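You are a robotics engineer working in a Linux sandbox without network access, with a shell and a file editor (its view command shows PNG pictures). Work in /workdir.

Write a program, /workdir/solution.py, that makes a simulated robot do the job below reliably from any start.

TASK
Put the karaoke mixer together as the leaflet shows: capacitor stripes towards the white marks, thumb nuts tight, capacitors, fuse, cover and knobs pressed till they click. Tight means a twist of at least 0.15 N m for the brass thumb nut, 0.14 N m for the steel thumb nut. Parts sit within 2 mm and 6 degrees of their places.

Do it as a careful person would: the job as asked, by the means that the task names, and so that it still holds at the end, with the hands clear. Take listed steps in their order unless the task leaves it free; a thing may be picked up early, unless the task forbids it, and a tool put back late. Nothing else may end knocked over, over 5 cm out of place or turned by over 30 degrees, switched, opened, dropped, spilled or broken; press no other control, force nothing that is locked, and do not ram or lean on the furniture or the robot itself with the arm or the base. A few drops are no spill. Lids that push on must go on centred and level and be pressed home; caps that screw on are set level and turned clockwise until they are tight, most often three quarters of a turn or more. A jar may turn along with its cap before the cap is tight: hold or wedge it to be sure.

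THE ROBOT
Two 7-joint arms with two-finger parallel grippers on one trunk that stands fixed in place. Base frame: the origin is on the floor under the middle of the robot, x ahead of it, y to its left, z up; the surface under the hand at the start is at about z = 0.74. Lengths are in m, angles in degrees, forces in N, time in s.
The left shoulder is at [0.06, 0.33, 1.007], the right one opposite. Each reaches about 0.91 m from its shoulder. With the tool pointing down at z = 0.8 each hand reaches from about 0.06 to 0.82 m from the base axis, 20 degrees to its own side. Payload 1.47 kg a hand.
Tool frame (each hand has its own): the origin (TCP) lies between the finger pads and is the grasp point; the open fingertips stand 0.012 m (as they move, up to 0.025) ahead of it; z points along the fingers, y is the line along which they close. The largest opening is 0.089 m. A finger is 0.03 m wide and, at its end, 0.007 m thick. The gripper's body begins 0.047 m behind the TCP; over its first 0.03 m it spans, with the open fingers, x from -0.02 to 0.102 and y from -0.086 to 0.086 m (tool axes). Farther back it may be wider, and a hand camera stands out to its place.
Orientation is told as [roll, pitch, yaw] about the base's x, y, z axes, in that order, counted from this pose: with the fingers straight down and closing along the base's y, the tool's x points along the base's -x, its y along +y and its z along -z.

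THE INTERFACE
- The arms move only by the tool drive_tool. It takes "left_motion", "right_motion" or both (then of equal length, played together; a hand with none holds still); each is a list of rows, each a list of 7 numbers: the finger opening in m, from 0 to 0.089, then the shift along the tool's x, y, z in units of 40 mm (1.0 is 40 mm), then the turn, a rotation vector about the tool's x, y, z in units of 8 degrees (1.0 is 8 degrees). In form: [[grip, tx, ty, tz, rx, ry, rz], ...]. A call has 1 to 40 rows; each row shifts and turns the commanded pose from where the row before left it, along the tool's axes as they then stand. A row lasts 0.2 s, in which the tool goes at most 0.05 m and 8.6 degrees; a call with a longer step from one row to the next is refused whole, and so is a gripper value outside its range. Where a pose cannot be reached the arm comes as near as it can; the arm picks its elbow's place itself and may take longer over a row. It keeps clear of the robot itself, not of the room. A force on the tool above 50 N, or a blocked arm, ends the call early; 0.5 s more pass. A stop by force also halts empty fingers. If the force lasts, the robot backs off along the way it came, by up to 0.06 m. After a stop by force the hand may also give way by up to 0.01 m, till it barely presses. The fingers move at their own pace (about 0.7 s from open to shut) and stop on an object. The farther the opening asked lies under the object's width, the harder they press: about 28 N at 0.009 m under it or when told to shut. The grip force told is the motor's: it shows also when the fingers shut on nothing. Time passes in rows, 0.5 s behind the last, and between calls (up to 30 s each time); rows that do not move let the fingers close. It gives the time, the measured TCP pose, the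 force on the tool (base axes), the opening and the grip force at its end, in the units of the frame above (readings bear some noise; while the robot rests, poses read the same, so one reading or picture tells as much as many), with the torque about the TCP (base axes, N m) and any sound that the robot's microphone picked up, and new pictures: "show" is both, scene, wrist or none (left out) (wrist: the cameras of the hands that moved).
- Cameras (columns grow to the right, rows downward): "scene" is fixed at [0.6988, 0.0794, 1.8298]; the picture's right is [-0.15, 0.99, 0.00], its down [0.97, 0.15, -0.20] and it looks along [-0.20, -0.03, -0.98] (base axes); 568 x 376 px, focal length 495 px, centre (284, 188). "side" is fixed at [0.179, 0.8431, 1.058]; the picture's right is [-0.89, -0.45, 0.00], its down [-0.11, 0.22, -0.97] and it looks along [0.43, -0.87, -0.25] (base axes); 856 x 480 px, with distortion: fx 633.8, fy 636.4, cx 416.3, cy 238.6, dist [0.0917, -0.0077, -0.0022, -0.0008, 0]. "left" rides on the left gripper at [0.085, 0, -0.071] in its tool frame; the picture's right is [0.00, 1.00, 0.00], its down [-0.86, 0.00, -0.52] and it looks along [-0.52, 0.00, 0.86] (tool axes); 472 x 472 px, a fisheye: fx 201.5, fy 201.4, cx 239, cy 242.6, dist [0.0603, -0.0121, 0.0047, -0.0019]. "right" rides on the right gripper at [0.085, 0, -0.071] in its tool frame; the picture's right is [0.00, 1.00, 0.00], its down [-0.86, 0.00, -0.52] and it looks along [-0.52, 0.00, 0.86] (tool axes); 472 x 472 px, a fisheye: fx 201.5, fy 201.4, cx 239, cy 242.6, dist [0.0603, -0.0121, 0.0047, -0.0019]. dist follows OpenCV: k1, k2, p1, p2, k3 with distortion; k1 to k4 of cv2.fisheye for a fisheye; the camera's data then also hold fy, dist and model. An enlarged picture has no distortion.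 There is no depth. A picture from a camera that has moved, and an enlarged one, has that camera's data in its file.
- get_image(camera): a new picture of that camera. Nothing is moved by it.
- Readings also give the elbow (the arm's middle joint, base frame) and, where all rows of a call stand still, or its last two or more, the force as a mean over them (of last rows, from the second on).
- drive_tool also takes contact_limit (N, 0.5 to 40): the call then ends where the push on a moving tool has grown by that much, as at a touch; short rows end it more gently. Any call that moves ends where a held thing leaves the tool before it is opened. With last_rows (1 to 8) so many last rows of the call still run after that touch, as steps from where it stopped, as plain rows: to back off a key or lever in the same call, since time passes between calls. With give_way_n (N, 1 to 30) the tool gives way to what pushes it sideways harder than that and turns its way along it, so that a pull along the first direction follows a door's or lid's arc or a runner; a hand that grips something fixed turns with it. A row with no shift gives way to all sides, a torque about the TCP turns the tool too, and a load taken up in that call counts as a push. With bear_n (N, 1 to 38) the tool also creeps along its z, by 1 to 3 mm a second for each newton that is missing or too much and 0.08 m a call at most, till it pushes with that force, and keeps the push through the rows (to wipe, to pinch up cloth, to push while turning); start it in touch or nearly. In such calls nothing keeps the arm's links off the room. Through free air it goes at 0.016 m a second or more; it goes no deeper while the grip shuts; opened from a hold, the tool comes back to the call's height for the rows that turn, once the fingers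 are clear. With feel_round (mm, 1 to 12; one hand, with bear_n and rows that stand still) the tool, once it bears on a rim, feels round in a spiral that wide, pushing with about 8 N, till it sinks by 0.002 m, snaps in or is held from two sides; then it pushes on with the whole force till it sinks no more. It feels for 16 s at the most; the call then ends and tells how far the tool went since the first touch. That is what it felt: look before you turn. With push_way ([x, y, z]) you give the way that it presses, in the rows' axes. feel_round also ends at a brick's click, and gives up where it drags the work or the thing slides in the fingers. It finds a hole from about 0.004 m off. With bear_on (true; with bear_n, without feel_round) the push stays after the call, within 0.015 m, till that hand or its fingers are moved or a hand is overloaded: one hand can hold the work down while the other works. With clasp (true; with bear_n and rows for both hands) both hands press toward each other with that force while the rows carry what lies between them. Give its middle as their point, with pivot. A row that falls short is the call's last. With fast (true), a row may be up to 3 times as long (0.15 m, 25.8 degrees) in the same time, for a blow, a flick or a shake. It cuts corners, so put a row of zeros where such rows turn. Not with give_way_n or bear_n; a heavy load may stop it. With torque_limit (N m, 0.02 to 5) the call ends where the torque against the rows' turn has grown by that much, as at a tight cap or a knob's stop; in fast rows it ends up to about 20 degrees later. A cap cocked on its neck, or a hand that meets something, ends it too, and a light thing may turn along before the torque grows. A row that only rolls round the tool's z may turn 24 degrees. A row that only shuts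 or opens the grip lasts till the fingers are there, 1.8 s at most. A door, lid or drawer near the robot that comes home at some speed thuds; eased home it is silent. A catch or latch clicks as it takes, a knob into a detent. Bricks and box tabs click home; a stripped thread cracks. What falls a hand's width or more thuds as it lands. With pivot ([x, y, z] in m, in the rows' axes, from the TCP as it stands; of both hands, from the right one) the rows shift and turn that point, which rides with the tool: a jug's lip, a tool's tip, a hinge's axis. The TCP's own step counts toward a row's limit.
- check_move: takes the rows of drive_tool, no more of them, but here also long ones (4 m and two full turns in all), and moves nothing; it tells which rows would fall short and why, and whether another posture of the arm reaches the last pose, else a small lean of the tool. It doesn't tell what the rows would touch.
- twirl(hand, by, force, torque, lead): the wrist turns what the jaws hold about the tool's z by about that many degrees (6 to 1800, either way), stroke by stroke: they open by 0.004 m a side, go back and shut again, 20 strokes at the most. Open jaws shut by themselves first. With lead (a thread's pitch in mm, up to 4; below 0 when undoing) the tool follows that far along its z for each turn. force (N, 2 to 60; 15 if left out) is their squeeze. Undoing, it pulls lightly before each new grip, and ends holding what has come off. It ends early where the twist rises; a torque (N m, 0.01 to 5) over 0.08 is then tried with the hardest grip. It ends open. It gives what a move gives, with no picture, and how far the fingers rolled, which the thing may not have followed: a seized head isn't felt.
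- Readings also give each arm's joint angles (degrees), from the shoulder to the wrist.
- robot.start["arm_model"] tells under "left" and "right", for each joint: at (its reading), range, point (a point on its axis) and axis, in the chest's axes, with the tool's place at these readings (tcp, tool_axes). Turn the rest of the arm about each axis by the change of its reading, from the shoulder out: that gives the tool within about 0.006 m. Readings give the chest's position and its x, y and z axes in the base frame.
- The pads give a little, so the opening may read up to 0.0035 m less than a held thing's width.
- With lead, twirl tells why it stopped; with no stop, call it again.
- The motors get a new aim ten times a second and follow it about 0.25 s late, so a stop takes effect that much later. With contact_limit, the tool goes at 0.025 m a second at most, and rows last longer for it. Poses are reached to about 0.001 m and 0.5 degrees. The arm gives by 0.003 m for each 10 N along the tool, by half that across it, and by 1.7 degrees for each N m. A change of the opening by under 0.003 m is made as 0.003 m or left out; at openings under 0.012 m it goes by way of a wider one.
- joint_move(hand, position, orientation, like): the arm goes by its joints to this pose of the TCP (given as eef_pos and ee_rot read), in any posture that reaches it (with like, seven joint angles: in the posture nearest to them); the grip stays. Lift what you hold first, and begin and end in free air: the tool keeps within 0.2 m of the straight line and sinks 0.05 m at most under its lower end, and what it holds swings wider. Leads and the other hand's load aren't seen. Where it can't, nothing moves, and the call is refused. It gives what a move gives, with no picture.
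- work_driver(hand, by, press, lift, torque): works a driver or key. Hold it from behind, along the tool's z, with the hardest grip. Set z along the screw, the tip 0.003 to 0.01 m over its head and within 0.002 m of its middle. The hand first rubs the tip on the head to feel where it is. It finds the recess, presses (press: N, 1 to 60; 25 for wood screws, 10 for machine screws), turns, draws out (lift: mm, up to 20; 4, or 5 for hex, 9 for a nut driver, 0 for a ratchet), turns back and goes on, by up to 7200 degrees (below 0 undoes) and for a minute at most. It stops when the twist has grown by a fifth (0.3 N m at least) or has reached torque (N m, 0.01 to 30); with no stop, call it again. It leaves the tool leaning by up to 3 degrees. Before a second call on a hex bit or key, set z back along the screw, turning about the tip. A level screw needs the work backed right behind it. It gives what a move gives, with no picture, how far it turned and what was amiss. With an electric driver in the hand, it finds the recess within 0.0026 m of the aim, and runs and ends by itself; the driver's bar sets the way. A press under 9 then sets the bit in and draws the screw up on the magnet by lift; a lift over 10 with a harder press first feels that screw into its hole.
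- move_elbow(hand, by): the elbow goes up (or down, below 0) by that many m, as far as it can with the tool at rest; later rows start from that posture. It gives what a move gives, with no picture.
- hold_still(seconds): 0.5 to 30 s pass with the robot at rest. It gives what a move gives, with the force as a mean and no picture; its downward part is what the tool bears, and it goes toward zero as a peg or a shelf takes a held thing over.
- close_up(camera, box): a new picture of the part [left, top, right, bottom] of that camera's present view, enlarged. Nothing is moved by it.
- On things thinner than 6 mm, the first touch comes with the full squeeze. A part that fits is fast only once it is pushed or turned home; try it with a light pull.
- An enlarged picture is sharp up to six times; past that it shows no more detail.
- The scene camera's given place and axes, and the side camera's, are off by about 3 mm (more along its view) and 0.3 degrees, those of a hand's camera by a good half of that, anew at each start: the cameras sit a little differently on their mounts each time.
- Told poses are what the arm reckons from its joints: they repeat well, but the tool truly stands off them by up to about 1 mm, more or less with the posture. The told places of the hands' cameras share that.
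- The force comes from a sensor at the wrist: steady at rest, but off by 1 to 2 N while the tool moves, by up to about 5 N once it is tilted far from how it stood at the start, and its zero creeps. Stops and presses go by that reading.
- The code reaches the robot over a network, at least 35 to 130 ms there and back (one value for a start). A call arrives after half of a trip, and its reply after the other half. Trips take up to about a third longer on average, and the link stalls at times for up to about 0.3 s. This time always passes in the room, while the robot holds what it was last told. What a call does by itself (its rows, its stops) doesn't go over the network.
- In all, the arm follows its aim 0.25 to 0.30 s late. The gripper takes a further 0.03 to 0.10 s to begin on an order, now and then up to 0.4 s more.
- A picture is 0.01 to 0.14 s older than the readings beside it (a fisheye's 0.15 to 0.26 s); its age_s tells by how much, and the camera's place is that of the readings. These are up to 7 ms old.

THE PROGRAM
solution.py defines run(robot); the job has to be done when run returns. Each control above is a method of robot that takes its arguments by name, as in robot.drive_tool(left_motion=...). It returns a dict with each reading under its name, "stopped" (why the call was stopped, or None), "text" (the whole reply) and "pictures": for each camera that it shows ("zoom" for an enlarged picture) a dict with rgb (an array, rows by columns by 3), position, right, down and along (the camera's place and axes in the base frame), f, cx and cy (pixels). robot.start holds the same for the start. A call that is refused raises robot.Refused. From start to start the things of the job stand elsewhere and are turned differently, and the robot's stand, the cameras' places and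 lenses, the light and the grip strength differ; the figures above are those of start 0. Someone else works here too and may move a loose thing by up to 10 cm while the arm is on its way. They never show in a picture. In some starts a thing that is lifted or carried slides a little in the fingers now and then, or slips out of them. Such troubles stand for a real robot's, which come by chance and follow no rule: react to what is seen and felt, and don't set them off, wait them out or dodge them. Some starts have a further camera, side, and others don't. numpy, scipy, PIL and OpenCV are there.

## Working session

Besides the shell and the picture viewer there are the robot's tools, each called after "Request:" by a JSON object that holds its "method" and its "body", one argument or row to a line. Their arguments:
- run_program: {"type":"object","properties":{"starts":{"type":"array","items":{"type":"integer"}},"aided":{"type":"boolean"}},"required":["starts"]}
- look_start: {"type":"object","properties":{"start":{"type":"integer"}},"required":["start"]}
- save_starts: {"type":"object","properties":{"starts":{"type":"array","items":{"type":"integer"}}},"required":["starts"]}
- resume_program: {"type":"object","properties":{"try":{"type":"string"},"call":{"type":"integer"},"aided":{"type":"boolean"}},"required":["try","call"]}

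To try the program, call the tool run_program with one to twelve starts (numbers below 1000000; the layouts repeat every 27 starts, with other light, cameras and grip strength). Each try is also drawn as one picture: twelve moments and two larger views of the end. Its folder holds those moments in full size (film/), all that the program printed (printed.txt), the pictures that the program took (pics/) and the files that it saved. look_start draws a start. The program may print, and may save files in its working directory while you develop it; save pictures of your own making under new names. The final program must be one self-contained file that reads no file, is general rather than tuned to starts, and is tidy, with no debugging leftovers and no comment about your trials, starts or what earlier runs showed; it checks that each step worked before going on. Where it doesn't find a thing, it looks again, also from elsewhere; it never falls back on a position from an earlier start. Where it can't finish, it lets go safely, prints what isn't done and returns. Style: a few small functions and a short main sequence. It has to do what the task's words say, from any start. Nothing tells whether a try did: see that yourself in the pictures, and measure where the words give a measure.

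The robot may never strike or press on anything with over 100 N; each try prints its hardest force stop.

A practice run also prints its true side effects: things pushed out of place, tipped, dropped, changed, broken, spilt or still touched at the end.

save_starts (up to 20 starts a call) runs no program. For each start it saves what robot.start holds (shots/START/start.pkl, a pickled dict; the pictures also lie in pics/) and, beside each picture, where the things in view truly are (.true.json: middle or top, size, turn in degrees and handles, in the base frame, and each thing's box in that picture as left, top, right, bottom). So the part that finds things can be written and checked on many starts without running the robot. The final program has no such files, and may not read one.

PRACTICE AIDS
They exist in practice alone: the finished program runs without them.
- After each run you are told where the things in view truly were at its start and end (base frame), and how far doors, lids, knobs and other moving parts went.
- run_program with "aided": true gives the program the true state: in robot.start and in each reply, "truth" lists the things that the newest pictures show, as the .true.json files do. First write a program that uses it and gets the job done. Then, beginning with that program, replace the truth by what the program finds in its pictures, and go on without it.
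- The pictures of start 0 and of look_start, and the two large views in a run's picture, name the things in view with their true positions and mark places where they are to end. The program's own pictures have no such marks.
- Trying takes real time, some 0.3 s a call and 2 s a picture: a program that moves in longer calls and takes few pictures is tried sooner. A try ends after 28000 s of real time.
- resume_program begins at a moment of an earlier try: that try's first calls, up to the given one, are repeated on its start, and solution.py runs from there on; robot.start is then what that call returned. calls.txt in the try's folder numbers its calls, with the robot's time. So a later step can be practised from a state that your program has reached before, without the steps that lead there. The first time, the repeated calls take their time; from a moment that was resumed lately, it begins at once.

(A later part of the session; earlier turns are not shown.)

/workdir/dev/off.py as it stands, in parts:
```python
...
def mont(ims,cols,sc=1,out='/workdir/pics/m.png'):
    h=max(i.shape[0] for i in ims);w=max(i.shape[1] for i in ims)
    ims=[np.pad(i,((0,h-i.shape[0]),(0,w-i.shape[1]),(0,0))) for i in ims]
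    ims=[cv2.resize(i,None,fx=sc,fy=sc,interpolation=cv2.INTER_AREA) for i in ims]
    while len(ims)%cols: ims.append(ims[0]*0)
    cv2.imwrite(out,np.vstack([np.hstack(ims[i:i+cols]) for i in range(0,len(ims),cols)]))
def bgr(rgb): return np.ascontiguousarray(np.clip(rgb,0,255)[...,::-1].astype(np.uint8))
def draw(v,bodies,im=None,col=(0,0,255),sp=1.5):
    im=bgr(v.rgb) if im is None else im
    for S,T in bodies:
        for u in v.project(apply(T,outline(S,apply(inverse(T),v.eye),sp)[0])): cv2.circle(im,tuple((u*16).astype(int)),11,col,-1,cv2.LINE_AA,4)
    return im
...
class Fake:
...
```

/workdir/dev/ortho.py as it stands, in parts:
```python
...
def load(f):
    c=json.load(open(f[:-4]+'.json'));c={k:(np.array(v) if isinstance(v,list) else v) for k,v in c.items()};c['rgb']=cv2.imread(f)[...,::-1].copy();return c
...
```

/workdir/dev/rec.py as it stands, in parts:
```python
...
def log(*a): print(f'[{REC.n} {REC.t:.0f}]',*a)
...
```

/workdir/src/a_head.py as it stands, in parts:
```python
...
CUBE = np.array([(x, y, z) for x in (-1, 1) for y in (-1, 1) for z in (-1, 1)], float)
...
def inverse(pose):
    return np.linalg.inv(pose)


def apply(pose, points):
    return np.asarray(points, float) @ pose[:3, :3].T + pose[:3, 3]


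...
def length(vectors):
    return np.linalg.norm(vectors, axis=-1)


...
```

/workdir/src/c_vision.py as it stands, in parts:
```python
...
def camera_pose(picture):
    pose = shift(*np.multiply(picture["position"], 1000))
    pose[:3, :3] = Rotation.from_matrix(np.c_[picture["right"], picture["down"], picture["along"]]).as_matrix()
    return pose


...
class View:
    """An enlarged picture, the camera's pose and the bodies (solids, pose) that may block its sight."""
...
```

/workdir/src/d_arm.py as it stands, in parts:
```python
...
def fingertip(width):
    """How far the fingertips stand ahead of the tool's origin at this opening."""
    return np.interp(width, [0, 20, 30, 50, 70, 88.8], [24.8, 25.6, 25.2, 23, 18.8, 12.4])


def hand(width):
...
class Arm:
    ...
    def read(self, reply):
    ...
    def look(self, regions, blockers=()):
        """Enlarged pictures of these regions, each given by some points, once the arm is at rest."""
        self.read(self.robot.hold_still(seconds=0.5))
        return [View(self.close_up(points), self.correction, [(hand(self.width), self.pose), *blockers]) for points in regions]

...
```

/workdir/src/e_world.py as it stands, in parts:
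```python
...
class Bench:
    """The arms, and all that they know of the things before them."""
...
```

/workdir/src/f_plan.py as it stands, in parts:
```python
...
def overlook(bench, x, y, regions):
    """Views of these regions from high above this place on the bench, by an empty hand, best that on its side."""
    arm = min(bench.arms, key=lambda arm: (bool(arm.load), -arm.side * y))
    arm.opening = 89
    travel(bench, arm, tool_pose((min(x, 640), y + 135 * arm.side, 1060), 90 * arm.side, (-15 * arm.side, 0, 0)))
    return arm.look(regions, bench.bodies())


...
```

```bash
cd /workdir && cat src/h_steps.py; cat dev/build.sh dev/final.sh dev/sub.py; ls dev
```

```text
# ---------------------------------------------------------------- handling the parts

def inspect(bench, arm, thing):
    """Measures a thing from close by. If it is not there, looks around for it."""
    score, pose = sharpen(thing.kind, thing.pose, arm.look(thing.regions(14), bench.bodies(thing)), 3, 5)
    log("inspect", thing.kind.name, round(score, 2), (pose - thing.pose)[:3, 3], turn_of(pose @ inverse(thing.pose))[2].round(1))
    if score < thing.kind.sure:
        recheck(bench, thing)
        raise Setback(f"the {thing.kind.name} is not where it was seen")
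    thing.pose = pose


def hover(bench, part, planner):
    """Brings a hand over a part and measures it from there; gives the plan that the planner then has for it."""
    plan = planner()
    for _ in range(3):
        arm, before = plan.arm, part.pose @ plan.grasp.approach
        arm.opening = max(plan.grasp.opening, 66)
        travel(bench, arm, shift(z=CRUISE - BENCH - part.kind.grip[2] / 2) @ before)
        inspect(bench, arm, part)
        plan = planner() or plan
        if plan.arm is arm and near(before, part.pose @ plan.grasp.approach, 9, 12):
            return plan
    raise Setback("its place stays unclear")


def grip(arm, part, grasp):
    """Goes down round a part and closes the fingers on it; gives the part's pose in the tool's frame."""
    pick = part.pose @ grasp.approach
    depth = part.region()[:, 2].max() - apply(pick, skin(grasp.opening))[:, 2].min()
    arm.opening = grasp.opening
    arm.move(shift(z=min(depth, 25) + 4) @ pick, step=12)
    arm.follow(shift(z=0 if upright(part.pose) else -2.5) @ pick, contact_limit=4)
    log("at pick", (inverse(pick) @ arm.pose)[:3, 3])
    if (arm.pose - pick)[2, 3] > 2.5:
        raise Setback("the fingers met something on the way down")
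    arm.set_fingers(grasp.width - 11)
    log("gripped", round(arm.width, 1), grasp.width)
    if not -4 < arm.width - grasp.width < 2 + 0.13 * grasp.width:
        raise Setback("the fingers did not close on it")
    arm.level = inverse(arm.pose) @ tool_pose(apply(arm.pose, 20 * UP), yaw_of(arm.pose))
    return shift(*(inverse(arm.pose) @ pick)[:3, 3] * (1, 0, 1)) @ inverse(grasp.tool)


def held(arm):
    return Thing(arm.load.kind, arm.pose @ arm.load.pose)


def measure_load(arm, views):
    """Measures how the part sits in the fingers: a long one in full, a small one along the bench that it stood on.

    Gives how far a small one seems to have shifted, as its one view does not tell that from a slide downwards."""
    part, frame, small = held(arm), arm.pose @ arm.level, len(views) == 1
    if small:
        pose = slide(part.kind, part.pose, views, frame, (3, 0.001, 0.02, 0.001, 0.05, 0.001))[1]
    else:
        pose = fit(*part.body(), views, (3, 1, 2, 3, 3, 0.3), frame, (4, 3, 3, *REACHES))
    log("in hand" if part.pose[2, 3] > 750 else "at grip", 0, (inverse(frame) @ (pose - part.pose))[:3, 3], turn_of(inverse(arm.pose) @ pose @ inverse(arm.load.pose)), agreement(part.kind.solids, part.kind.mark, pose, views)[0].round(2), round(arm.width, 1))
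    arm.load.pose = inverse(arm.pose) @ pose
    return small * length((pose - part.pose)[:3, 3])


def let_go(arm):
    arm.load = None
    arm.set_fingers(arm.width + 8)
    lift(arm)


def lower(arm, goal):
    """Goes slowly down to a little under the goal, or to a touch."""
    arm.follow(shift(z=-2) @ goal, step=3, contact_limit=4)
    log("lowered", (arm.pose - goal)[:3, 3])


def push(arm, force, **options):
    """Builds up this force downwards and eases off again. A hard push aims a little inwards, as the arm gives outwards."""
    inwards = (arm.shoulder - arm.pose[:3, 3]) * (1, 1, 0)
    way = (((0.2 if force > 10 else 0) * inwards / length(inwards) - UP) @ arm.pose[:3, :3]).tolist()
    log("before", arm.pose[:3, 3], REC.last[arm.name + "_force"])
    arm.drive([STILL] * 5, bear_n=force / 2, push_way=way)
    arm.drive([STILL] * 10, bear_n=force, push_way=way, **options)
    log("bore", force, options, arm.pose[:3, 3], REC.last[arm.name + "_force"])
    arm.drive([STILL] * 4, bear_n=1, push_way=way)
    log("eased", arm.pose[:3, 3], REC.last[arm.name + "_force"])


def set_down(bench, arm, goal):
    """Puts the part in the fingers on the bench."""
    place = goal @ inverse(arm.load.pose)
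    travel(bench, arm, shift(z=35) @ place)
    lower(arm, shift(z=-10) @ place)
    bench.things.append(Thing(arm.load.kind, goal))
    let_go(arm)


def fetch(bench, step):
    """Takes the part for a step in a grip that suits its seat; gives the arm, and the seat on the mixer."""
    for _ in range(4):
        part = look_for(bench, step.kind)
        plan = hover(bench, part, lambda: choose(bench, part, step))
        plan.arm.load = Thing(part.kind, grip(plan.arm, part, plan.grasp))
        bench.things.remove(part)
        if plan.direct:
            measure_load(plan.arm, plan.arm.look(held(plan.arm).regions(12)))
            return plan.arm, inverse(bench.mixer.pose) @ plan.goal
        set_down(bench, plan.arm, plan.goal)
    raise Setback("no grip on it suits its seat")


def free_hands(bench):
    """Looks for a part that has fallen, sets down one that is still held, and lifts the hands clear."""
    for arm in bench.arms:
        if arm.load and not arm.holds():
            lost, arm.load = Thing(arm.load.kind, arm.pose @ arm.load.pose), None
            look_around(bench, lost)
        elif arm.load:
            terrain = Terrain(bench)
            goals = free_poses(terrain, arm.load)
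            places = goals @ inverse(arm.load.pose)
            set_down(bench, arm, goals[(arm.strain(places) + terrain.clash(places, skin(round(arm.width) + 7))).argmin()])
        elif arm.pose[2, 3] < CRUISE + 10:
            let_go(arm)


# ---------------------------------------------------------------- fitting the parts

def measure_mixer(bench, views, part):
    """The pose of the mixer as these views show it, with this part before it; None if they do not show it."""
    mixer, views = bench.mixer, [view.behind([part.body()]) for view in views]
    score, pose = sharpen(replace(mixer.kind, mark=None), mixer.pose, views, 5, 5)
    log("mixer", round(score, 2), (pose - mixer.pose)[:3, 3], turn_of(pose @ inverse(mixer.pose))[2].round(1))
    if score < FAINT:
        return None
    mixer.pose = pose
    return fit(*mixer.body(), views, (3, 3, 2, 0.01, 0.01, 2))


def line_up(bench, arm, step, seat):
    """Measures the part in the fingers and the mixer, and brings one just over the other.

    Gives the tool's pose for the part at home. A wide part is first held aside, as it would hide the mixer."""
    gap = step.entry - step.seat[2]
    aside = -90 if step.kind.spans[1] > 50 else 0
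    travel(bench, arm, shift(aside, 0, gap + 8) @ bench.mixer.pose @ seat @ inverse(arm.load.pose))
    views = arm.look([*held(arm).regions(12), bench.mixer.region()], bench.bodies(bench.mixer))
    if measure_load(arm, views[:-1]) > 1.6:
        raise Setback("it has slid in the fingers")
    mixer = measure_mixer(bench, views, held(arm))
    if mixer is None:
        recheck(bench, bench.mixer)
        raise Setback("the mixer is not where it was seen")
    goal = mixer @ seat @ inverse(arm.load.pose)
    arm.move(shift(z=gap + 8) @ goal, shift(z=gap + 2) @ goal, step=5)
    return goal


def sink(arm, step, goal):
    """Brings the part in the fingers down into its seat, with a push and by feeling round if it needs that."""
    def is_in():
        return arm.clicks or (arm.pose - goal)[2, 3] < (8.5 if step.torque else 1.8)

    arm.clicks = 0
    lower(arm, goal)
    for options in ({}, {}, {"feel_round": 3}):
        if not is_in():
            push(arm, step.force or 8, **options)
        if not is_in():
            lower(arm, shift(z=(goal - arm.pose)[2, 3]) @ arm.pose)
    log("SUNK", arm.clicks, (arm.pose - goal)[:3, 3])
    if not is_in():
        raise Setback("it does not go into its seat")
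    if step.force and not arm.clicks:
        push(arm, step.force)


def screw(arm, step, goal):
    """Turns a thumb nut down until the twist reaches the step's torque."""
    arm.load = None
    for _ in range(6):
        reply = arm.read(arm.robot.twirl(hand=arm.name, by=720, force=15, torque=step.torque, lead=0.6))
        log("twirled", (arm.pose - goal)[:3, 3], yaw_of(arm.pose).round(), yaw_of(goal).round(), arm.roll, arm.width)
        if "rose to the torque" in reply["text"]:
            return
        arm.opening = step.kind.spans[0] + 9
        arm.move(shift(z=1.5) @ goal)
    raise Setback("it does not get tight")


def press_top(bench, arm, step, seat):
    """Presses on the top of a part at its seat, with shut fingers, until it clicks."""
    top, yaw = apply(bench.mixer.pose @ seat, corners(step.kind.solids)[-1] * UP), yaw_of(arm.pose)
    arm.opening = 0
    travel(bench, arm, tool_pose(top + 38 * UP, yaw))
    lower(arm, tool_pose(top + 24 * UP, yaw))
    push(arm, 34)
    log("top press", arm.clicks, arm.pose[2, 3] - top[2] - 24)
    lift(arm)
    if not arm.clicks:
        raise Setback("it does not click")


def is_seated(bench, arm, step, seat):
    """Whether a picture from where the hand is shows the part at its seat."""
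    kind, part = step.kind, Thing(step.kind, bench.mixer.pose @ seat)
    views = arm.look([*part.regions(14), bench.mixer.region()], bench.bodies(bench.mixer))
    mixer = measure_mixer(bench, views, part)
    home = part.pose if mixer is None else mixer @ seat
    score, pose = slide(kind, home, views[:-1], home, (0.1, 0.1, 3, 0.1, 0.1, 1 if kind.symmetry else 0.001))
    log("CHECK", kind.name, 0, (inverse(home) @ pose)[:3, 3], turn_of(inverse(home) @ pose), score.round(2))
    return score > FAINT and near(pose, home, 3.5, 8)


def confirm(bench, arm, step, seat):
    """Makes sure that the part is at its seat; looks a second time from another side if in doubt."""
    arm.opening = 66
    for swing in (0, 70 if arm.roll < 180 else -70):
        arm.move(shift(z=10) @ (tool_pose(arm.pose[:3, 3], yaw_of(arm.pose) + swing) if swing else arm.pose))
        if is_seated(bench, arm, step, seat):
            return
    raise Setback("it is not to be seen at its seat")


def install(bench):
    """Fetches the part for the next step, seats it and checks that it is home."""
    step = bench.todo[0]
    log("=====", step.kind.name, save(bench))
    look_for(bench, bench.chassis)
    arm, seat = fetch(bench, step)
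    goal = line_up(bench, arm, step, seat)
    sink(arm, step, goal)
    if step.torque:
        screw(arm, step, goal)
    let_go(arm)
    if step.force and not arm.clicks:
        press_top(bench, arm, step, seat)
    confirm(bench, arm, step, seat)
    bench.tick_off()


def prepare(bench):
    """Looks over the bench, and draws the chassis nearer by its middle rib if its studs are too far off."""
    look_for(bench, LEAFLET)
    look_for(bench, CHASSIS)
    log("missing", [k.name for k in bench.missing()], save(bench))
    if pull_plan(bench):
        plan = hover(bench, bench.mixer, lambda: pull_plan(bench))
        log("pull", (plan.goal - bench.mixer.pose)[:3, 3], plan.cost)
        arm, hold = plan.arm, grip(plan.arm, bench.mixer, plan.grasp)
        goal = plan.goal @ inverse(hold)
        arm.follow(shift(z=3) @ arm.pose, shift(z=3) @ goal, goal, contact_limit=25)
        log("pulled", (arm.pose - goal)[:3, 3], REC.last[arm.name + "_force"])
        bench.mixer.pose = shift(*(arm.pose - goal)[:2, 3]) @ plan.goal
        let_go(arm)
        inspect(bench, arm, bench.mixer)


def park(bench):
    for arm in sorted(bench.arms, key=lambda arm: arm.pose[2, 3]):
        travel(bench, arm, arm.home)


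def attempt(robot, bench, action):
    """Does the action with free hands, and tries again after a setback; tells whether it worked."""
    for tries_left in range(8, -1, -1):
        try:
            free_hands(bench)
            action(bench)
            return True
        except (Setback, robot.Refused) as setback:
            log("SETBACK", setback)
            if isinstance(setback, DeadEnd) or not tries_left:
                print("Cannot go on:", setback)
                return False
            for arm in bench.arms:
                arm.shunned.append(arm.aim)


def run(robot):
    bench = Bench(robot)
    going = attempt(robot, bench, prepare)
    while going and bench.todo:
        going = attempt(robot, bench, install)
    attempt(robot, bench, park)
    log("END", len(bench.todo))
    print("Not done: " + ", ".join(step.kind.name for step in bench.todo) if bench.todo else "The mixer is put together.")
cd /workdir; cat src/*.py dev/rec.py > solution.py
cat >> solution.py <<'X'
_run=run
def run(robot):
    try: _run(Rec(robot))
    except Exception:
        import traceback;traceback.print_exc(file=sys.stdout)
X
[ -n "$1" ] && cat $1 >> solution.py; python3 -m py_compile solution.py
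cd /workdir; cat src/*.py | grep -v '^ *log(' > solution.py; python3 -m py_compile solution.py && grep -n 'REC\|log(\|save(' solution.py | grep -v 'np.log'; wc -l solution.py
def sub(f,a,b):
    import glob
    f=glob.glob('/workdir/src/'+f+'*')[0];s=open(f).read();assert s.count(a)==1,(f,a,s.count(a));open(f,'w').write(s.replace(a,b))
def put(f,name,text):
    "replace the top-level def/class (or method, if text is indented) of that name"
    import glob,re
    f=glob.glob('/workdir/src/'+f+'*')[0];s=open(f).read();ind=' '*(len(text)-len(text.lstrip(' ')))
    m=re.search(rf'^{ind}(def|class) {name}\b.*\n(({ind} .*)?\n)*',s,re.M);assert m,name
    tail=m.group(0)[len(m.group(0).rstrip('\n')):]
    open(f,'w').write(s[:m.start()]+(text.rstrip('\n')+tail if text.strip() else '')+s[m.end():])
D7.pkl
D8.pkl
__pycache__
arm0.py
ba.py
ba2.py
ba3.py
ba4.py
ba5.py
build.sh
calls.py
final.sh
lib.py
mk.py
models0.py
mont.py
off.py
ortho.py
pics.py
rec.py
resume.py
rimfit.py
rng.sh
sec.sh
slides.py
src_v0
src_v1
src_v2
st
stats.py
sub.py
sum.sh
t1.py
table.py
tf.py
tf.sh
tp.py
why.py
```

```bash
cd /workdir && cat dev/off.py dev/rec.py dev/sum.sh dev/rng.sh dev/sec.sh dev/resume.py dev/pics.py; cat /tmp/f0.py; ls runs | tail -40; df -h /workdir | tail -1
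```

```text
import pickle,glob,sys,time
def src():
    return ''.join(open(f).read() for f in sorted(glob.glob('/workdir/src/*.py')))
exec(src())
np.set_printoptions(precision=2,suppress=True,linewidth=170)
def recs(run):
    f=open(glob.glob(f'/workdir/runs/{run}*/rec.pkl')[0] if not run.endswith('.pkl') else run,'rb');out=[]
    while 1:
        try: out.append(pickle.load(f))
        except (EOFError,pickle.UnpicklingError): return out
def mont(ims,cols,sc=1,out='/workdir/pics/m.png'):
    h=max(i.shape[0] for i in ims);w=max(i.shape[1] for i in ims)
    ims=[np.pad(i,((0,h-i.shape[0]),(0,w-i.shape[1]),(0,0))) for i in ims]
    ims=[cv2.resize(i,None,fx=sc,fy=sc,interpolation=cv2.INTER_AREA) for i in ims]
    while len(ims)%cols: ims.append(ims[0]*0)
    cv2.imwrite(out,np.vstack([np.hstack(ims[i:i+cols]) for i in range(0,len(ims),cols)]))
def bgr(rgb): return np.ascontiguousarray(np.clip(rgb,0,255)[...,::-1].astype(np.uint8))
def draw(v,bodies,im=None,col=(0,0,255),sp=1.5):
    im=bgr(v.rgb) if im is None else im
    for S,T in bodies:
        for u in v.project(apply(T,outline(S,apply(inverse(T),v.eye),sp)[0])): cv2.circle(im,tuple((u*16).astype(int)),11,col,-1,cv2.LINE_AA,4)
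    return im
def ray(pic,u,v):
    T=camera_pose(pic);return T[:3,3],T[:3,:3]@[(u-pic['cx'])/pic['f'],(v-pic['cy'])/pic['f'],1]
def onz(pic,u,v,z=740):
    e,d=ray(pic,u,v);return e+d*(z-e[2])/d[2]
class Fake:
    def __init__(s,R): s.R=R;s.start=R[0][2]
    def close_up(s,**k): return s.q.pop(0)
def survey_views(run):
    R=recs(run);f=Fake(R);out=[];extra=[]
    for n in('left','right'):
        a=Arm(f,n);L=[]
        for name,k,r in R[1:]:
            if name=='drive_tool': a.read(r)
            if name=='close_up' and k['camera']==n: L.append((r,a.pose.copy()))
        vs=[View(r['pictures']['zoom'],a.correction,[(hand(a.width),p)]) for r,p in L];out+=vs[-6:-2];extra.append((a,vs[:-6],vs[-2:]))
    T={}
    for r in R:
        for t in r[2].get('truth') or []: T[t['name'],tuple(t['centre'])]=t
    return out,list(T.values()),extra
def true_of(kind,T): return [t for t in T if t['name'].endswith(kind.name)]
def cal(vs,T,ex,far=False):
    t=true_of(CHASSIS,T)[0];C=shift(*np.multiply(t['centre'][:2],1e3),740)@turn(z=t['yaw']);out=[]
    for i,(a,v,_) in enumerate(ex):
        X,C2=calibrate(C,v);out.append(np.r_[X[:3,3],turn_of(X),C2[:2,3]-C[:2,3],turn_of(C2@inverse(C))[2],[agreement(CHASSIS.solids,'green',C2,[u])[0] for u in v]])
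        for u in vs[4*i:4*i+4]:u.correct(X)
    return out
def log(*a):
    if VERBOSE: print(*a)
VERBOSE=0
KINDS={k.name:k for k in list(globals().values()) if isinstance(k,Kind)}
def bench_from(state,start=None):
    start=start or pickle.load(open('/workdir/shots/0/start.pkl','rb'))
    b=Bench(Fake([('start',{},start)]));b.things=[Thing(KINDS[n],p) for n,p in state[0]];b.clutter=state[1]
    L=[t for t in b.things if t.kind is LEAFLET][0];b.backdrop=[(SHEET,L.pose),(ROOM,L.pose@turn(x=-75))]
    for a in b.arms:a.pose=a.home.copy();a.roll=a.roll_at(a.pose)
    return b
def mapim(b):
    h=relief(b.bodies());im=cv2.applyColorMap(np.uint8(np.clip(h*4+30*(h>0),0,255)),cv2.COLORMAP_VIRIDIS);im[b.clutter>0]=(0,0,255);return im[150:850,100:1500][::-1,::-1].copy()
import functools,os
RR=functools.cache(recs)
def state(run,n):
    d=glob.glob(f'/workdir/runs/{run}*')[0];fs=[f for f in sorted(glob.glob(d+'/state*.pkl'))];fs=[f for f in fs if int(f[-8:-4])<=n] or fs[:1]
    return pickle.load(open(fs[-1],'rb'))
def arm_at(run,n,name=None):
    R=RR(run);name=name or R[n][1]['camera'];a=Arm(Fake(R),name)
    a.read([r for _,_,r in R[:n+1] if name+'_eef_pos' in r][-1]);a.correction=state(run,n)[2][name=='right'];return a
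def view_at(run,n):
    a=arm_at(run,n);return View(RR(run)[n][2]['pictures']['zoom'],a.correction,[(hand(a.width),a.pose)])
def pic(run,n):
    im=bgr(RR(run)[n][2]['pictures']['zoom']['rgb']);cv2.putText(im,f'{run[-3:]}:{n}',(2,16),0,.6,(0,255,255),1);return im
def mixer_at(run,n,views,fitted=()):
    P=state(run,n)[0][0][1];K=replace(CHASSIS,solids=CHASSIS.solids+[x._replace(middle=tuple(np.add(x.middle,st.seat))) for st in fitted for x in st.kind.solids])
    q,P=sharpen(K,P,views,5,2);return K,P,fit(K.solids,P,views,(3,3,2,.01,.01,2))
def zoomed(v,bodies,c,half,size=378):
    u=v.project(c);k=size/(2*half/v.pixel_size(c));w=copy(v);M=np.array([[k,0,size/2-k*u[0]],[0,k,size/2-k*u[1]]])
    w.rgb=cv2.warpAffine(v.rgb,M,(size,size),flags=cv2.INTER_CUBIC);w.matrix=v.matrix@np.vstack([M,[0,0,1]]).T
    return draw(w,bodies,bgr(255*(np.clip(w.rgb,0,255)/255)**.6),sp=1.2)
import re
def events(run,key):
    "(call number, step name, line) of the log lines that begin with key"
    k=None
    for l in open(glob.glob(f'/workdir/runs/{run}*/log.txt')[0]):
        if '=====' in l:k=l.split('=====')[1].strip()
        if l.startswith('[') and l.split('] ',1)[1].startswith(key): yield int(l[1:].split()[0]),k,l.split('] ',1)[1].strip()
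def runs(*ps): return [d.split('/')[-1] for p in ps for d in sorted(glob.glob(f'/workdir/runs/{p}*'))]
def bench_at(run,n):
    st=state(run,n);b=bench_from(st)
    while len(b.todo)>st[3]:b.tick_off()
    return b
def truth_at(run,n,name):
    for _,_,r in RR(run)[n::-1]:
        T=[t for t in r.get('truth') or [] if name in t['name']]
        if T:return T
RR=functools.lru_cache(2)(recs)
def resurvey(run):
    "the bench after the first survey, with the clutter found anew"
    b=bench_at(run,50);R=RR(run);vs=[view_at(run,i).behind(b.bodies()) for i in [i for i,(n,k,r) in enumerate(R[:49]) if n=='close_up'][:12]]
    b.find_clutter(vs);return b,vs
import pickle,sys,time
np.set_printoptions(precision=1,suppress=True,linewidth=170,legacy='1.25')
class Rec:
    def __init__(s,robot):
        global REC
        REC=s;s.r=robot;s.start=robot.start;s.Refused=robot.Refused;s.f=open('rec.pkl','wb');s.n=0;s.t=robot.start.get('time_s',0);s.truth=robot.start.get('truth');s.last=robot.start
        pickle.dump(('start',{},dict(robot.start)),s.f)
    def __getattr__(s,name):
        if name.startswith('__'): raise AttributeError(name)
        def call(**k):
            r=getattr(s.r,name)(**k);s.n+=1;s.t=r.get('time_s',s.t);s.last=r
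            if r.get('truth'):s.truth=r['truth']
            pickle.dump((name,k,dict(r)),s.f);s.f.flush()
            ls=[l[:110] for l in r['text'].split('\n') if not l.startswith(('time','left_','right_','chest','left joints','right joints','stops so far')) and 'changed by as much' not in l and 'mean' not in l]
            if ls and name not in('close_up','get_image'): log('   >',name,'|'.join(ls))
            return r
        return call
def log(*a): print(f'[{REC.n} {REC.t:.0f}]',*a)
sys.stdout=open('log.txt','w',buffering=1)
def save(b):
    pickle.dump(([(t.kind.name,t.pose) for t in b.things],b.clutter,[a.correction for a in b.arms],len(b.todo),[a.opening for a in b.arms]),open(f'state{REC.n:04d}.pkl','wb'));return ''
for d in /workdir/runs/$1*; do echo "## ${d##*start}"; grep -h "SETBACK\|END\|top press\|missing \['\|Error\|Cannot\|thud\|crack\|pull\|force\b" $d/log.txt | cut -c1-110; done
# rng.sh run a b [filter-out]
grep -v "elbow\|found\|${4:-@@@}" /workdir/runs/$1/log.txt | awk -F'[[ ]' -v a=$2 -v b=$3 '($2>=a&&$2<=b)' | sed 's/  */ /g; s/\[ /[/g; s/ \]/]/g; s/-0\. /0 /g; s/\. / /g; s/\.\]/]/g; s/^\[\([0-9]*\) [0-9]*\]/\1/' | cut -c1-130
# sec.sh run "section" [filter-out]
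for d in /workdir/runs/$1; do echo "## ${d##*start}"; awk -v k="===== $2" '/=====/{p=index($0,k)} p' $d/log.txt | grep -v "${3:-@@@}" | sed 's/  */ /g; s/\[ /[/g; s/ \]/]/g; s/-0\. /0 /g; s/\. / /g; s/\.\]/]/g; s/^\[\([0-9]*\) [0-9]*\]/\1/' | cut -c1-150; done
import glob
def resumed(robot,run,n,done=0):
    "a Bench as it was at the step start at or before call n of that run; done: further steps finished since"
    d=f'/workdir/runs/{run}';first=pickle.load(open(d+'/rec.pkl','rb'))[2]
    robot.start=first
    REC.f.seek(0);REC.f.truncate();pickle.dump(('start',{},robot.start),REC.f)
    st=pickle.load(open([f for f in sorted(glob.glob(d+'/state*.pkl')) if int(f[-8:-4])<=n][-1],'rb'))
    K={k.name:k for k in list(globals().values()) if isinstance(k,Kind)}
    b=Bench(robot);b.things=[Thing(K[n],p) for n,p in st[0]];b.clutter=st[1]
    L=b.known(LEAFLET)[0];b.backdrop=[(SHEET,L.pose),(ROOM,L.pose@turn(x=-75))]
    for a,c in zip(b.arms,st[2]):a.correction=c;a.read(robot.hold_still(seconds=0.5));a.opening=round(a.width)
    while len(b.todo)>st[3]:b.tick_off()
    for _ in range(done):b.things.remove(b.known(b.todo[0].kind)[-1]);b.tick_off()
    save(b);return b
exec(open('/workdir/dev/off.py').read())
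ims=[pic(f'{sys.argv[1]}_start{a.split(":")[0]}',int(n)) for a in sys.argv[4:] for n in a.split(':')[1].split(',')]
mont(ims,int(sys.argv[2]),float(sys.argv[3]))
exec(open('/workdir/dev/off.py').read())
D=pickle.load(open('/tmp/fing.pkl','rb'))
017_start123
017_start124
017_start125
017_start126
017_start128
017_start130
018_start131
018_start132
018_start133
018_start134
018_start135
018_start136
018_start137
018_start138
019_start132
020_start132
021_start140
021_start142
021_start143
021_start144
021_start147
021_start148
021_start149
021_start152
021_start153
021_start154
021_start156
021_start157
022_start166
022_start169
022_start170
022_start171
022_start175
022_start176
022_start179
022_start180
022_start181
022_start183
022_start184
022_start188
/dev/vda        252G  8.8G   73G  11% /
```

View /workdir/start0/pics/000_scene.png

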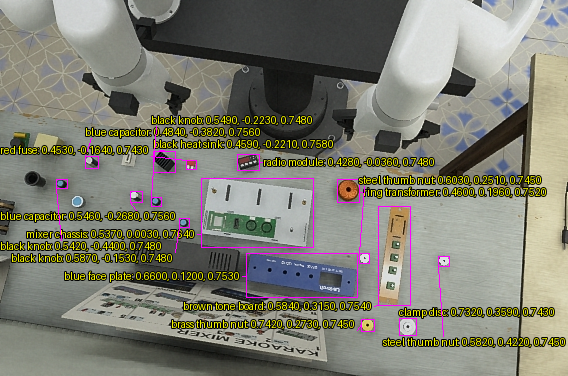

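```bash
cd /workdir && cp -r src dev/src_v3 && grep -h calibrated runs/022*/log.txt | cut -c1-150 | head -30; cat > /tmp/g0.py <<'E'
exec(open('/workdir/dev/off.py').read())
def first(run): return pickle.load(open(f'/workdir/runs/{run}/rec.pkl','rb'))[2]
def pin(p,aim,f=900,size=400):
    "pinhole picture from a fisheye, looking at aim (base, mm)"
    T=camera_pose(p);d=apply(inverse(T),aim);d/=length(d)
    ax=np.cross([0,0,1],d);R=cv2.Rodrigues(ax/length(ax)*np.arccos(d[2]))[0]
    K=np.array([[p['f'],0,p['cx']],[0,p['fy'],p['cy']],[0,0,1]]);P=np.array([[f,0,size/2],[0,f,size/2],[0,0,1]])
    m=cv2.fisheye.initUndistortRectifyMap(K,np.array(p['dist']),R.T,P,(size,size),cv2.CV_32FC1)
    A=T[:3,:3]@R
    return dict(rgb=cv2.remap(p['rgb'],*m,cv2.INTER_CUBIC),position=p['position'],right=A[:,0],down=A[:,1],along=A[:,2],f=f,cx=size/2,cy=size/2)
E
cat > /tmp/g1.py <<'E'
exec(open('/tmp/g0.py').read())
ims=[]
for run in ['022_start179','022_start181','022_start170']:
    s=first(run)
    for n in('left','right'):
        a=Arm(Fake([('start',{},s)]),n)
        for side in(-1,1):
            v=View(pin(s['pictures'][n],apply(a.pose,(0,48*side,0))),np.eye(4),[])
            im=bgr(255*(np.clip(v.rgb,0,255)/255)**.6)
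            ims.append(draw(v,[(hand(a.width),a.pose)],im,sp=2))
mont(ims,4,0.9)
E
python3 /tmp/g1.py
```

```text
[37 71] calibrated right [-0.4  0.2 -2.6] [-0.1 -0.  -0. ] [ 628.5 -104.7  740. ] [0.66, 0.7, 0.61]
[48 89] calibrated left [ 0.3 -0.4  1.7] [ 0.1  0.  -0. ] [ 628.8 -104.4  740. ] [0.71, 0.72, 0.66]
[36 78] calibrated right [0.5 0.3 0.5] [0. 0. 0.] [ 534.1 -122.3  740. ] [0.7, 0.75, 0.65]
[47 97] calibrated left [-1.  -0.1 -3.2] [ 0.  -0.1 -0. ] [ 534.1 -123.4  740. ] [0.72, 0.74, 0.69]
[37 73] calibrated right [ 0.1  0.4 -0.8] [-0.  0.  0.] [622.9  37.2 740. ] [0.72, 0.74, 0.65]
[49 92] calibrated left [ 0.2 -0.5  2.5] [-0. -0. -0.] [623.  38. 740.] [0.72, 0.76, 0.67]
[40 74] calibrated right [-0.6 -0.9  3.9] [ 0. -0. -0.] [696.8 -31.7 740. ] [0.69, 0.72, 0.63]
[51 91] calibrated left [-1.3 -1.  -1.4] [-0. -0.  0.] [695.6 -32.5 740. ] [0.68, 0.74, 0.69]
[39 75] calibrated right [ 0.6 -0.1  3.3] [-0.   0.1  0. ] [542.    5.6 740. ] [0.71, 0.75, 0.66]
[49 91] calibrated left [ 1.2 -0.  -0.8] [ 0.1  0.  -0. ] [540.9   6.3 740. ] [0.72, 0.75, 0.66]
[37 70] calibrated right [ 0.7 -0.3 -1.1] [0.1 0.1 0. ] [ 596.6 -115.1  740. ] [0.73, 0.67, 0.65]
[49 89] calibrated left [ 0.6  0.2 -0.5] [0. 0. 0.] [ 595.4 -115.8  740. ] [0.72, 0.68, 0.71]
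[37 73] calibrated right [ 0.3  1.1 -3.5] [-0.  0.  0.] [524.1 -69.6 740. ] [0.72, 0.74, 0.62]
[48 90] calibrated left [-0.1 -0.1  2.6] [-0.1  0.   0. ] [526.3 -69.6 740. ] [0.61, 0.64, 0.57]
[37 70] calibrated right [-1.6 -1.5 -0.8] [ 0.1 -0.1 -0. ] [593.2 -37.4 740. ] [0.7, 0.76, 0.62]
[49 88] calibrated left [-0.6 -1.2 -0.5] [ 0.  -0.1 -0. ] [592.2 -37.5 740. ] [0.7, 0.72, 0.65]
[37 70] calibrated right [-1.9 -0.2 -0.8] [-0.  0.  0.] [574.8 -70.6 740. ] [0.71, 0.75, 0.62]
[48 87] calibrated left [ 1.8 -0.9 -0.3] [ 0.  0. -0.] [575.1 -71.1 740. ] [0.72, 0.74, 0.69]
[37 70] calibrated right [ 1.8 -2.7 -1.8] [-0.  0. -0.] [ 687.9 -135.   740. ] [0.64, 0.72, 0.6]
[49 88] calibrated left [ 0.8 -0.5  3.4] [-0.   0.1  0. ] [ 687.  -136.4  740. ] [0.57, 0.68, 0.42]
[37 74] calibrated right [ 1.2 -0.4  4.2] [-0.   0.1  0.1] [681.5  48.2 740. ] [0.66, 0.74, 0.65]
[48 92] calibrated left [-0.4  1.3  3.7] [-0.1  0.   0. ] [682.4  48.2 740. ] [0.72, 0.75, 0.65]
[38 72] calibrated right [-0.9  0.2  1.3] [-0.   0.1  0.1] [639.5  34.7 740. ] [0.72, 0.72, 0.63]
[50 90] calibrated left [ 0.4 -1.1  3.9] [-0.  -0.1 -0. ] [639.3  33.4 740. ] [0.7, 0.75, 0.61]
```

View /workdir/pics/m.png

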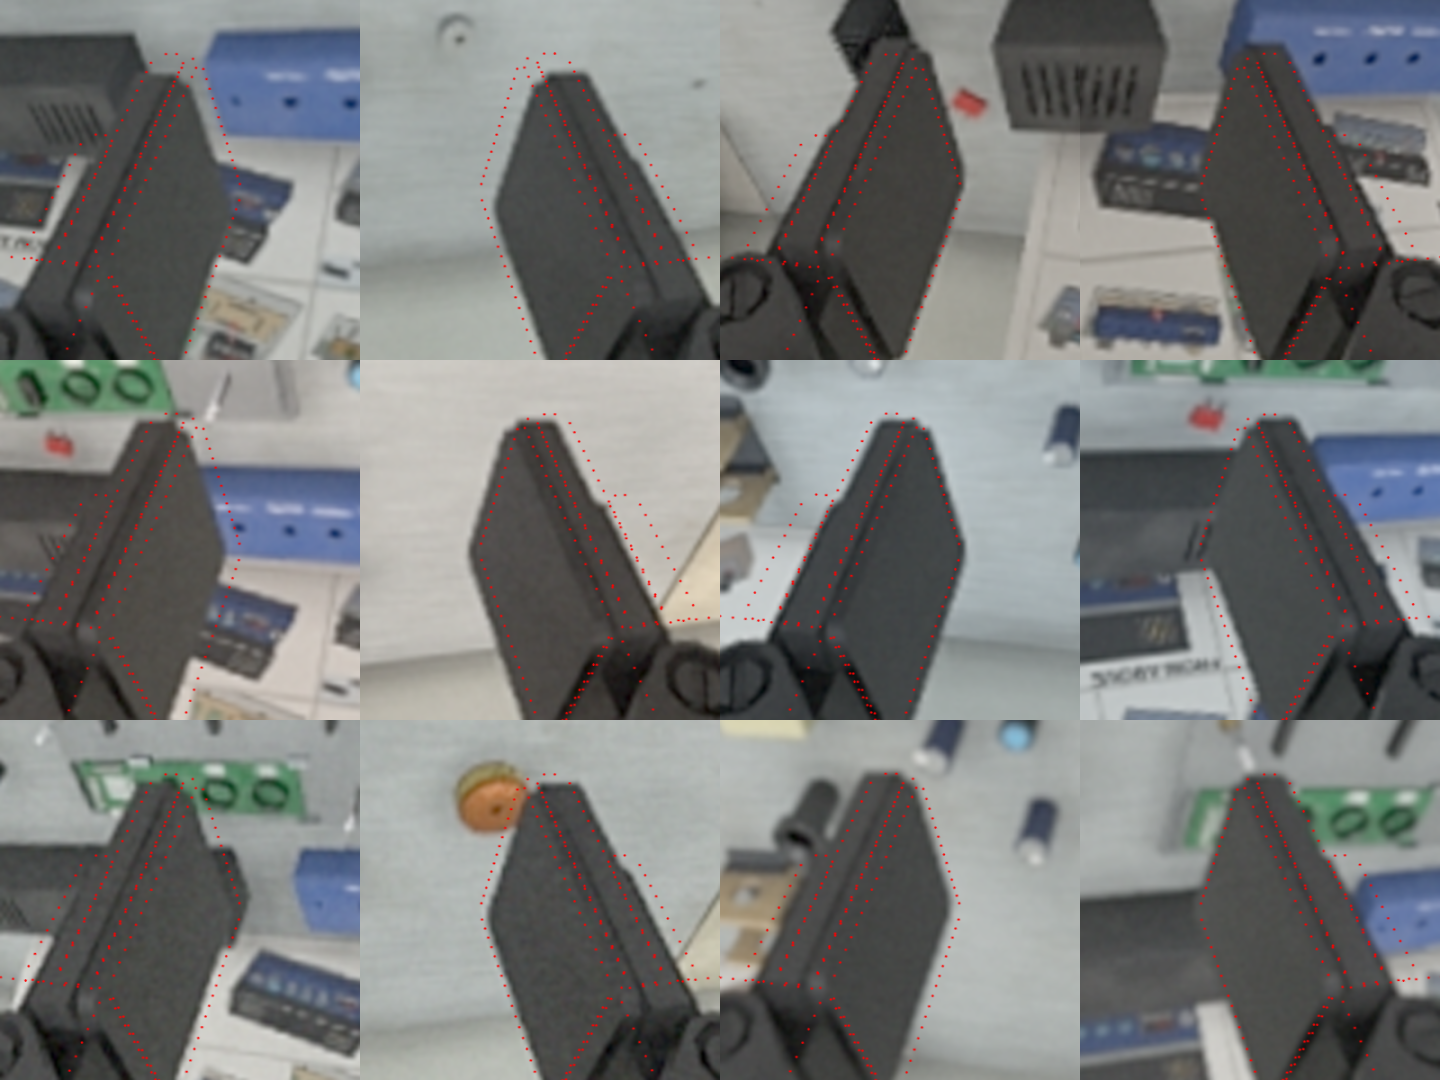

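```bash
cd /workdir && cat > /tmp/x.py <<'E'
def _run(robot):
    bench=Bench(robot)
    for y in (425, 250, 75, -425, -250, -75):
        arm=bench.arms[y<0]
        overlook(bench,640,y,[])
        t=fingertip(arm.width)
        arm.look([apply(arm.pose,CUBE*(15,55,9)+(0,0,t-7))]+([apply(arm.pose,CUBE*(15,6,9)+(0,s*48,t-7)) for s in(-1,1)] if abs(y)==425 else []))
        log('FING',arm.name,arm.width)
E
sh dev/build.sh /tmp/x.py
```

```text
(no output)
```

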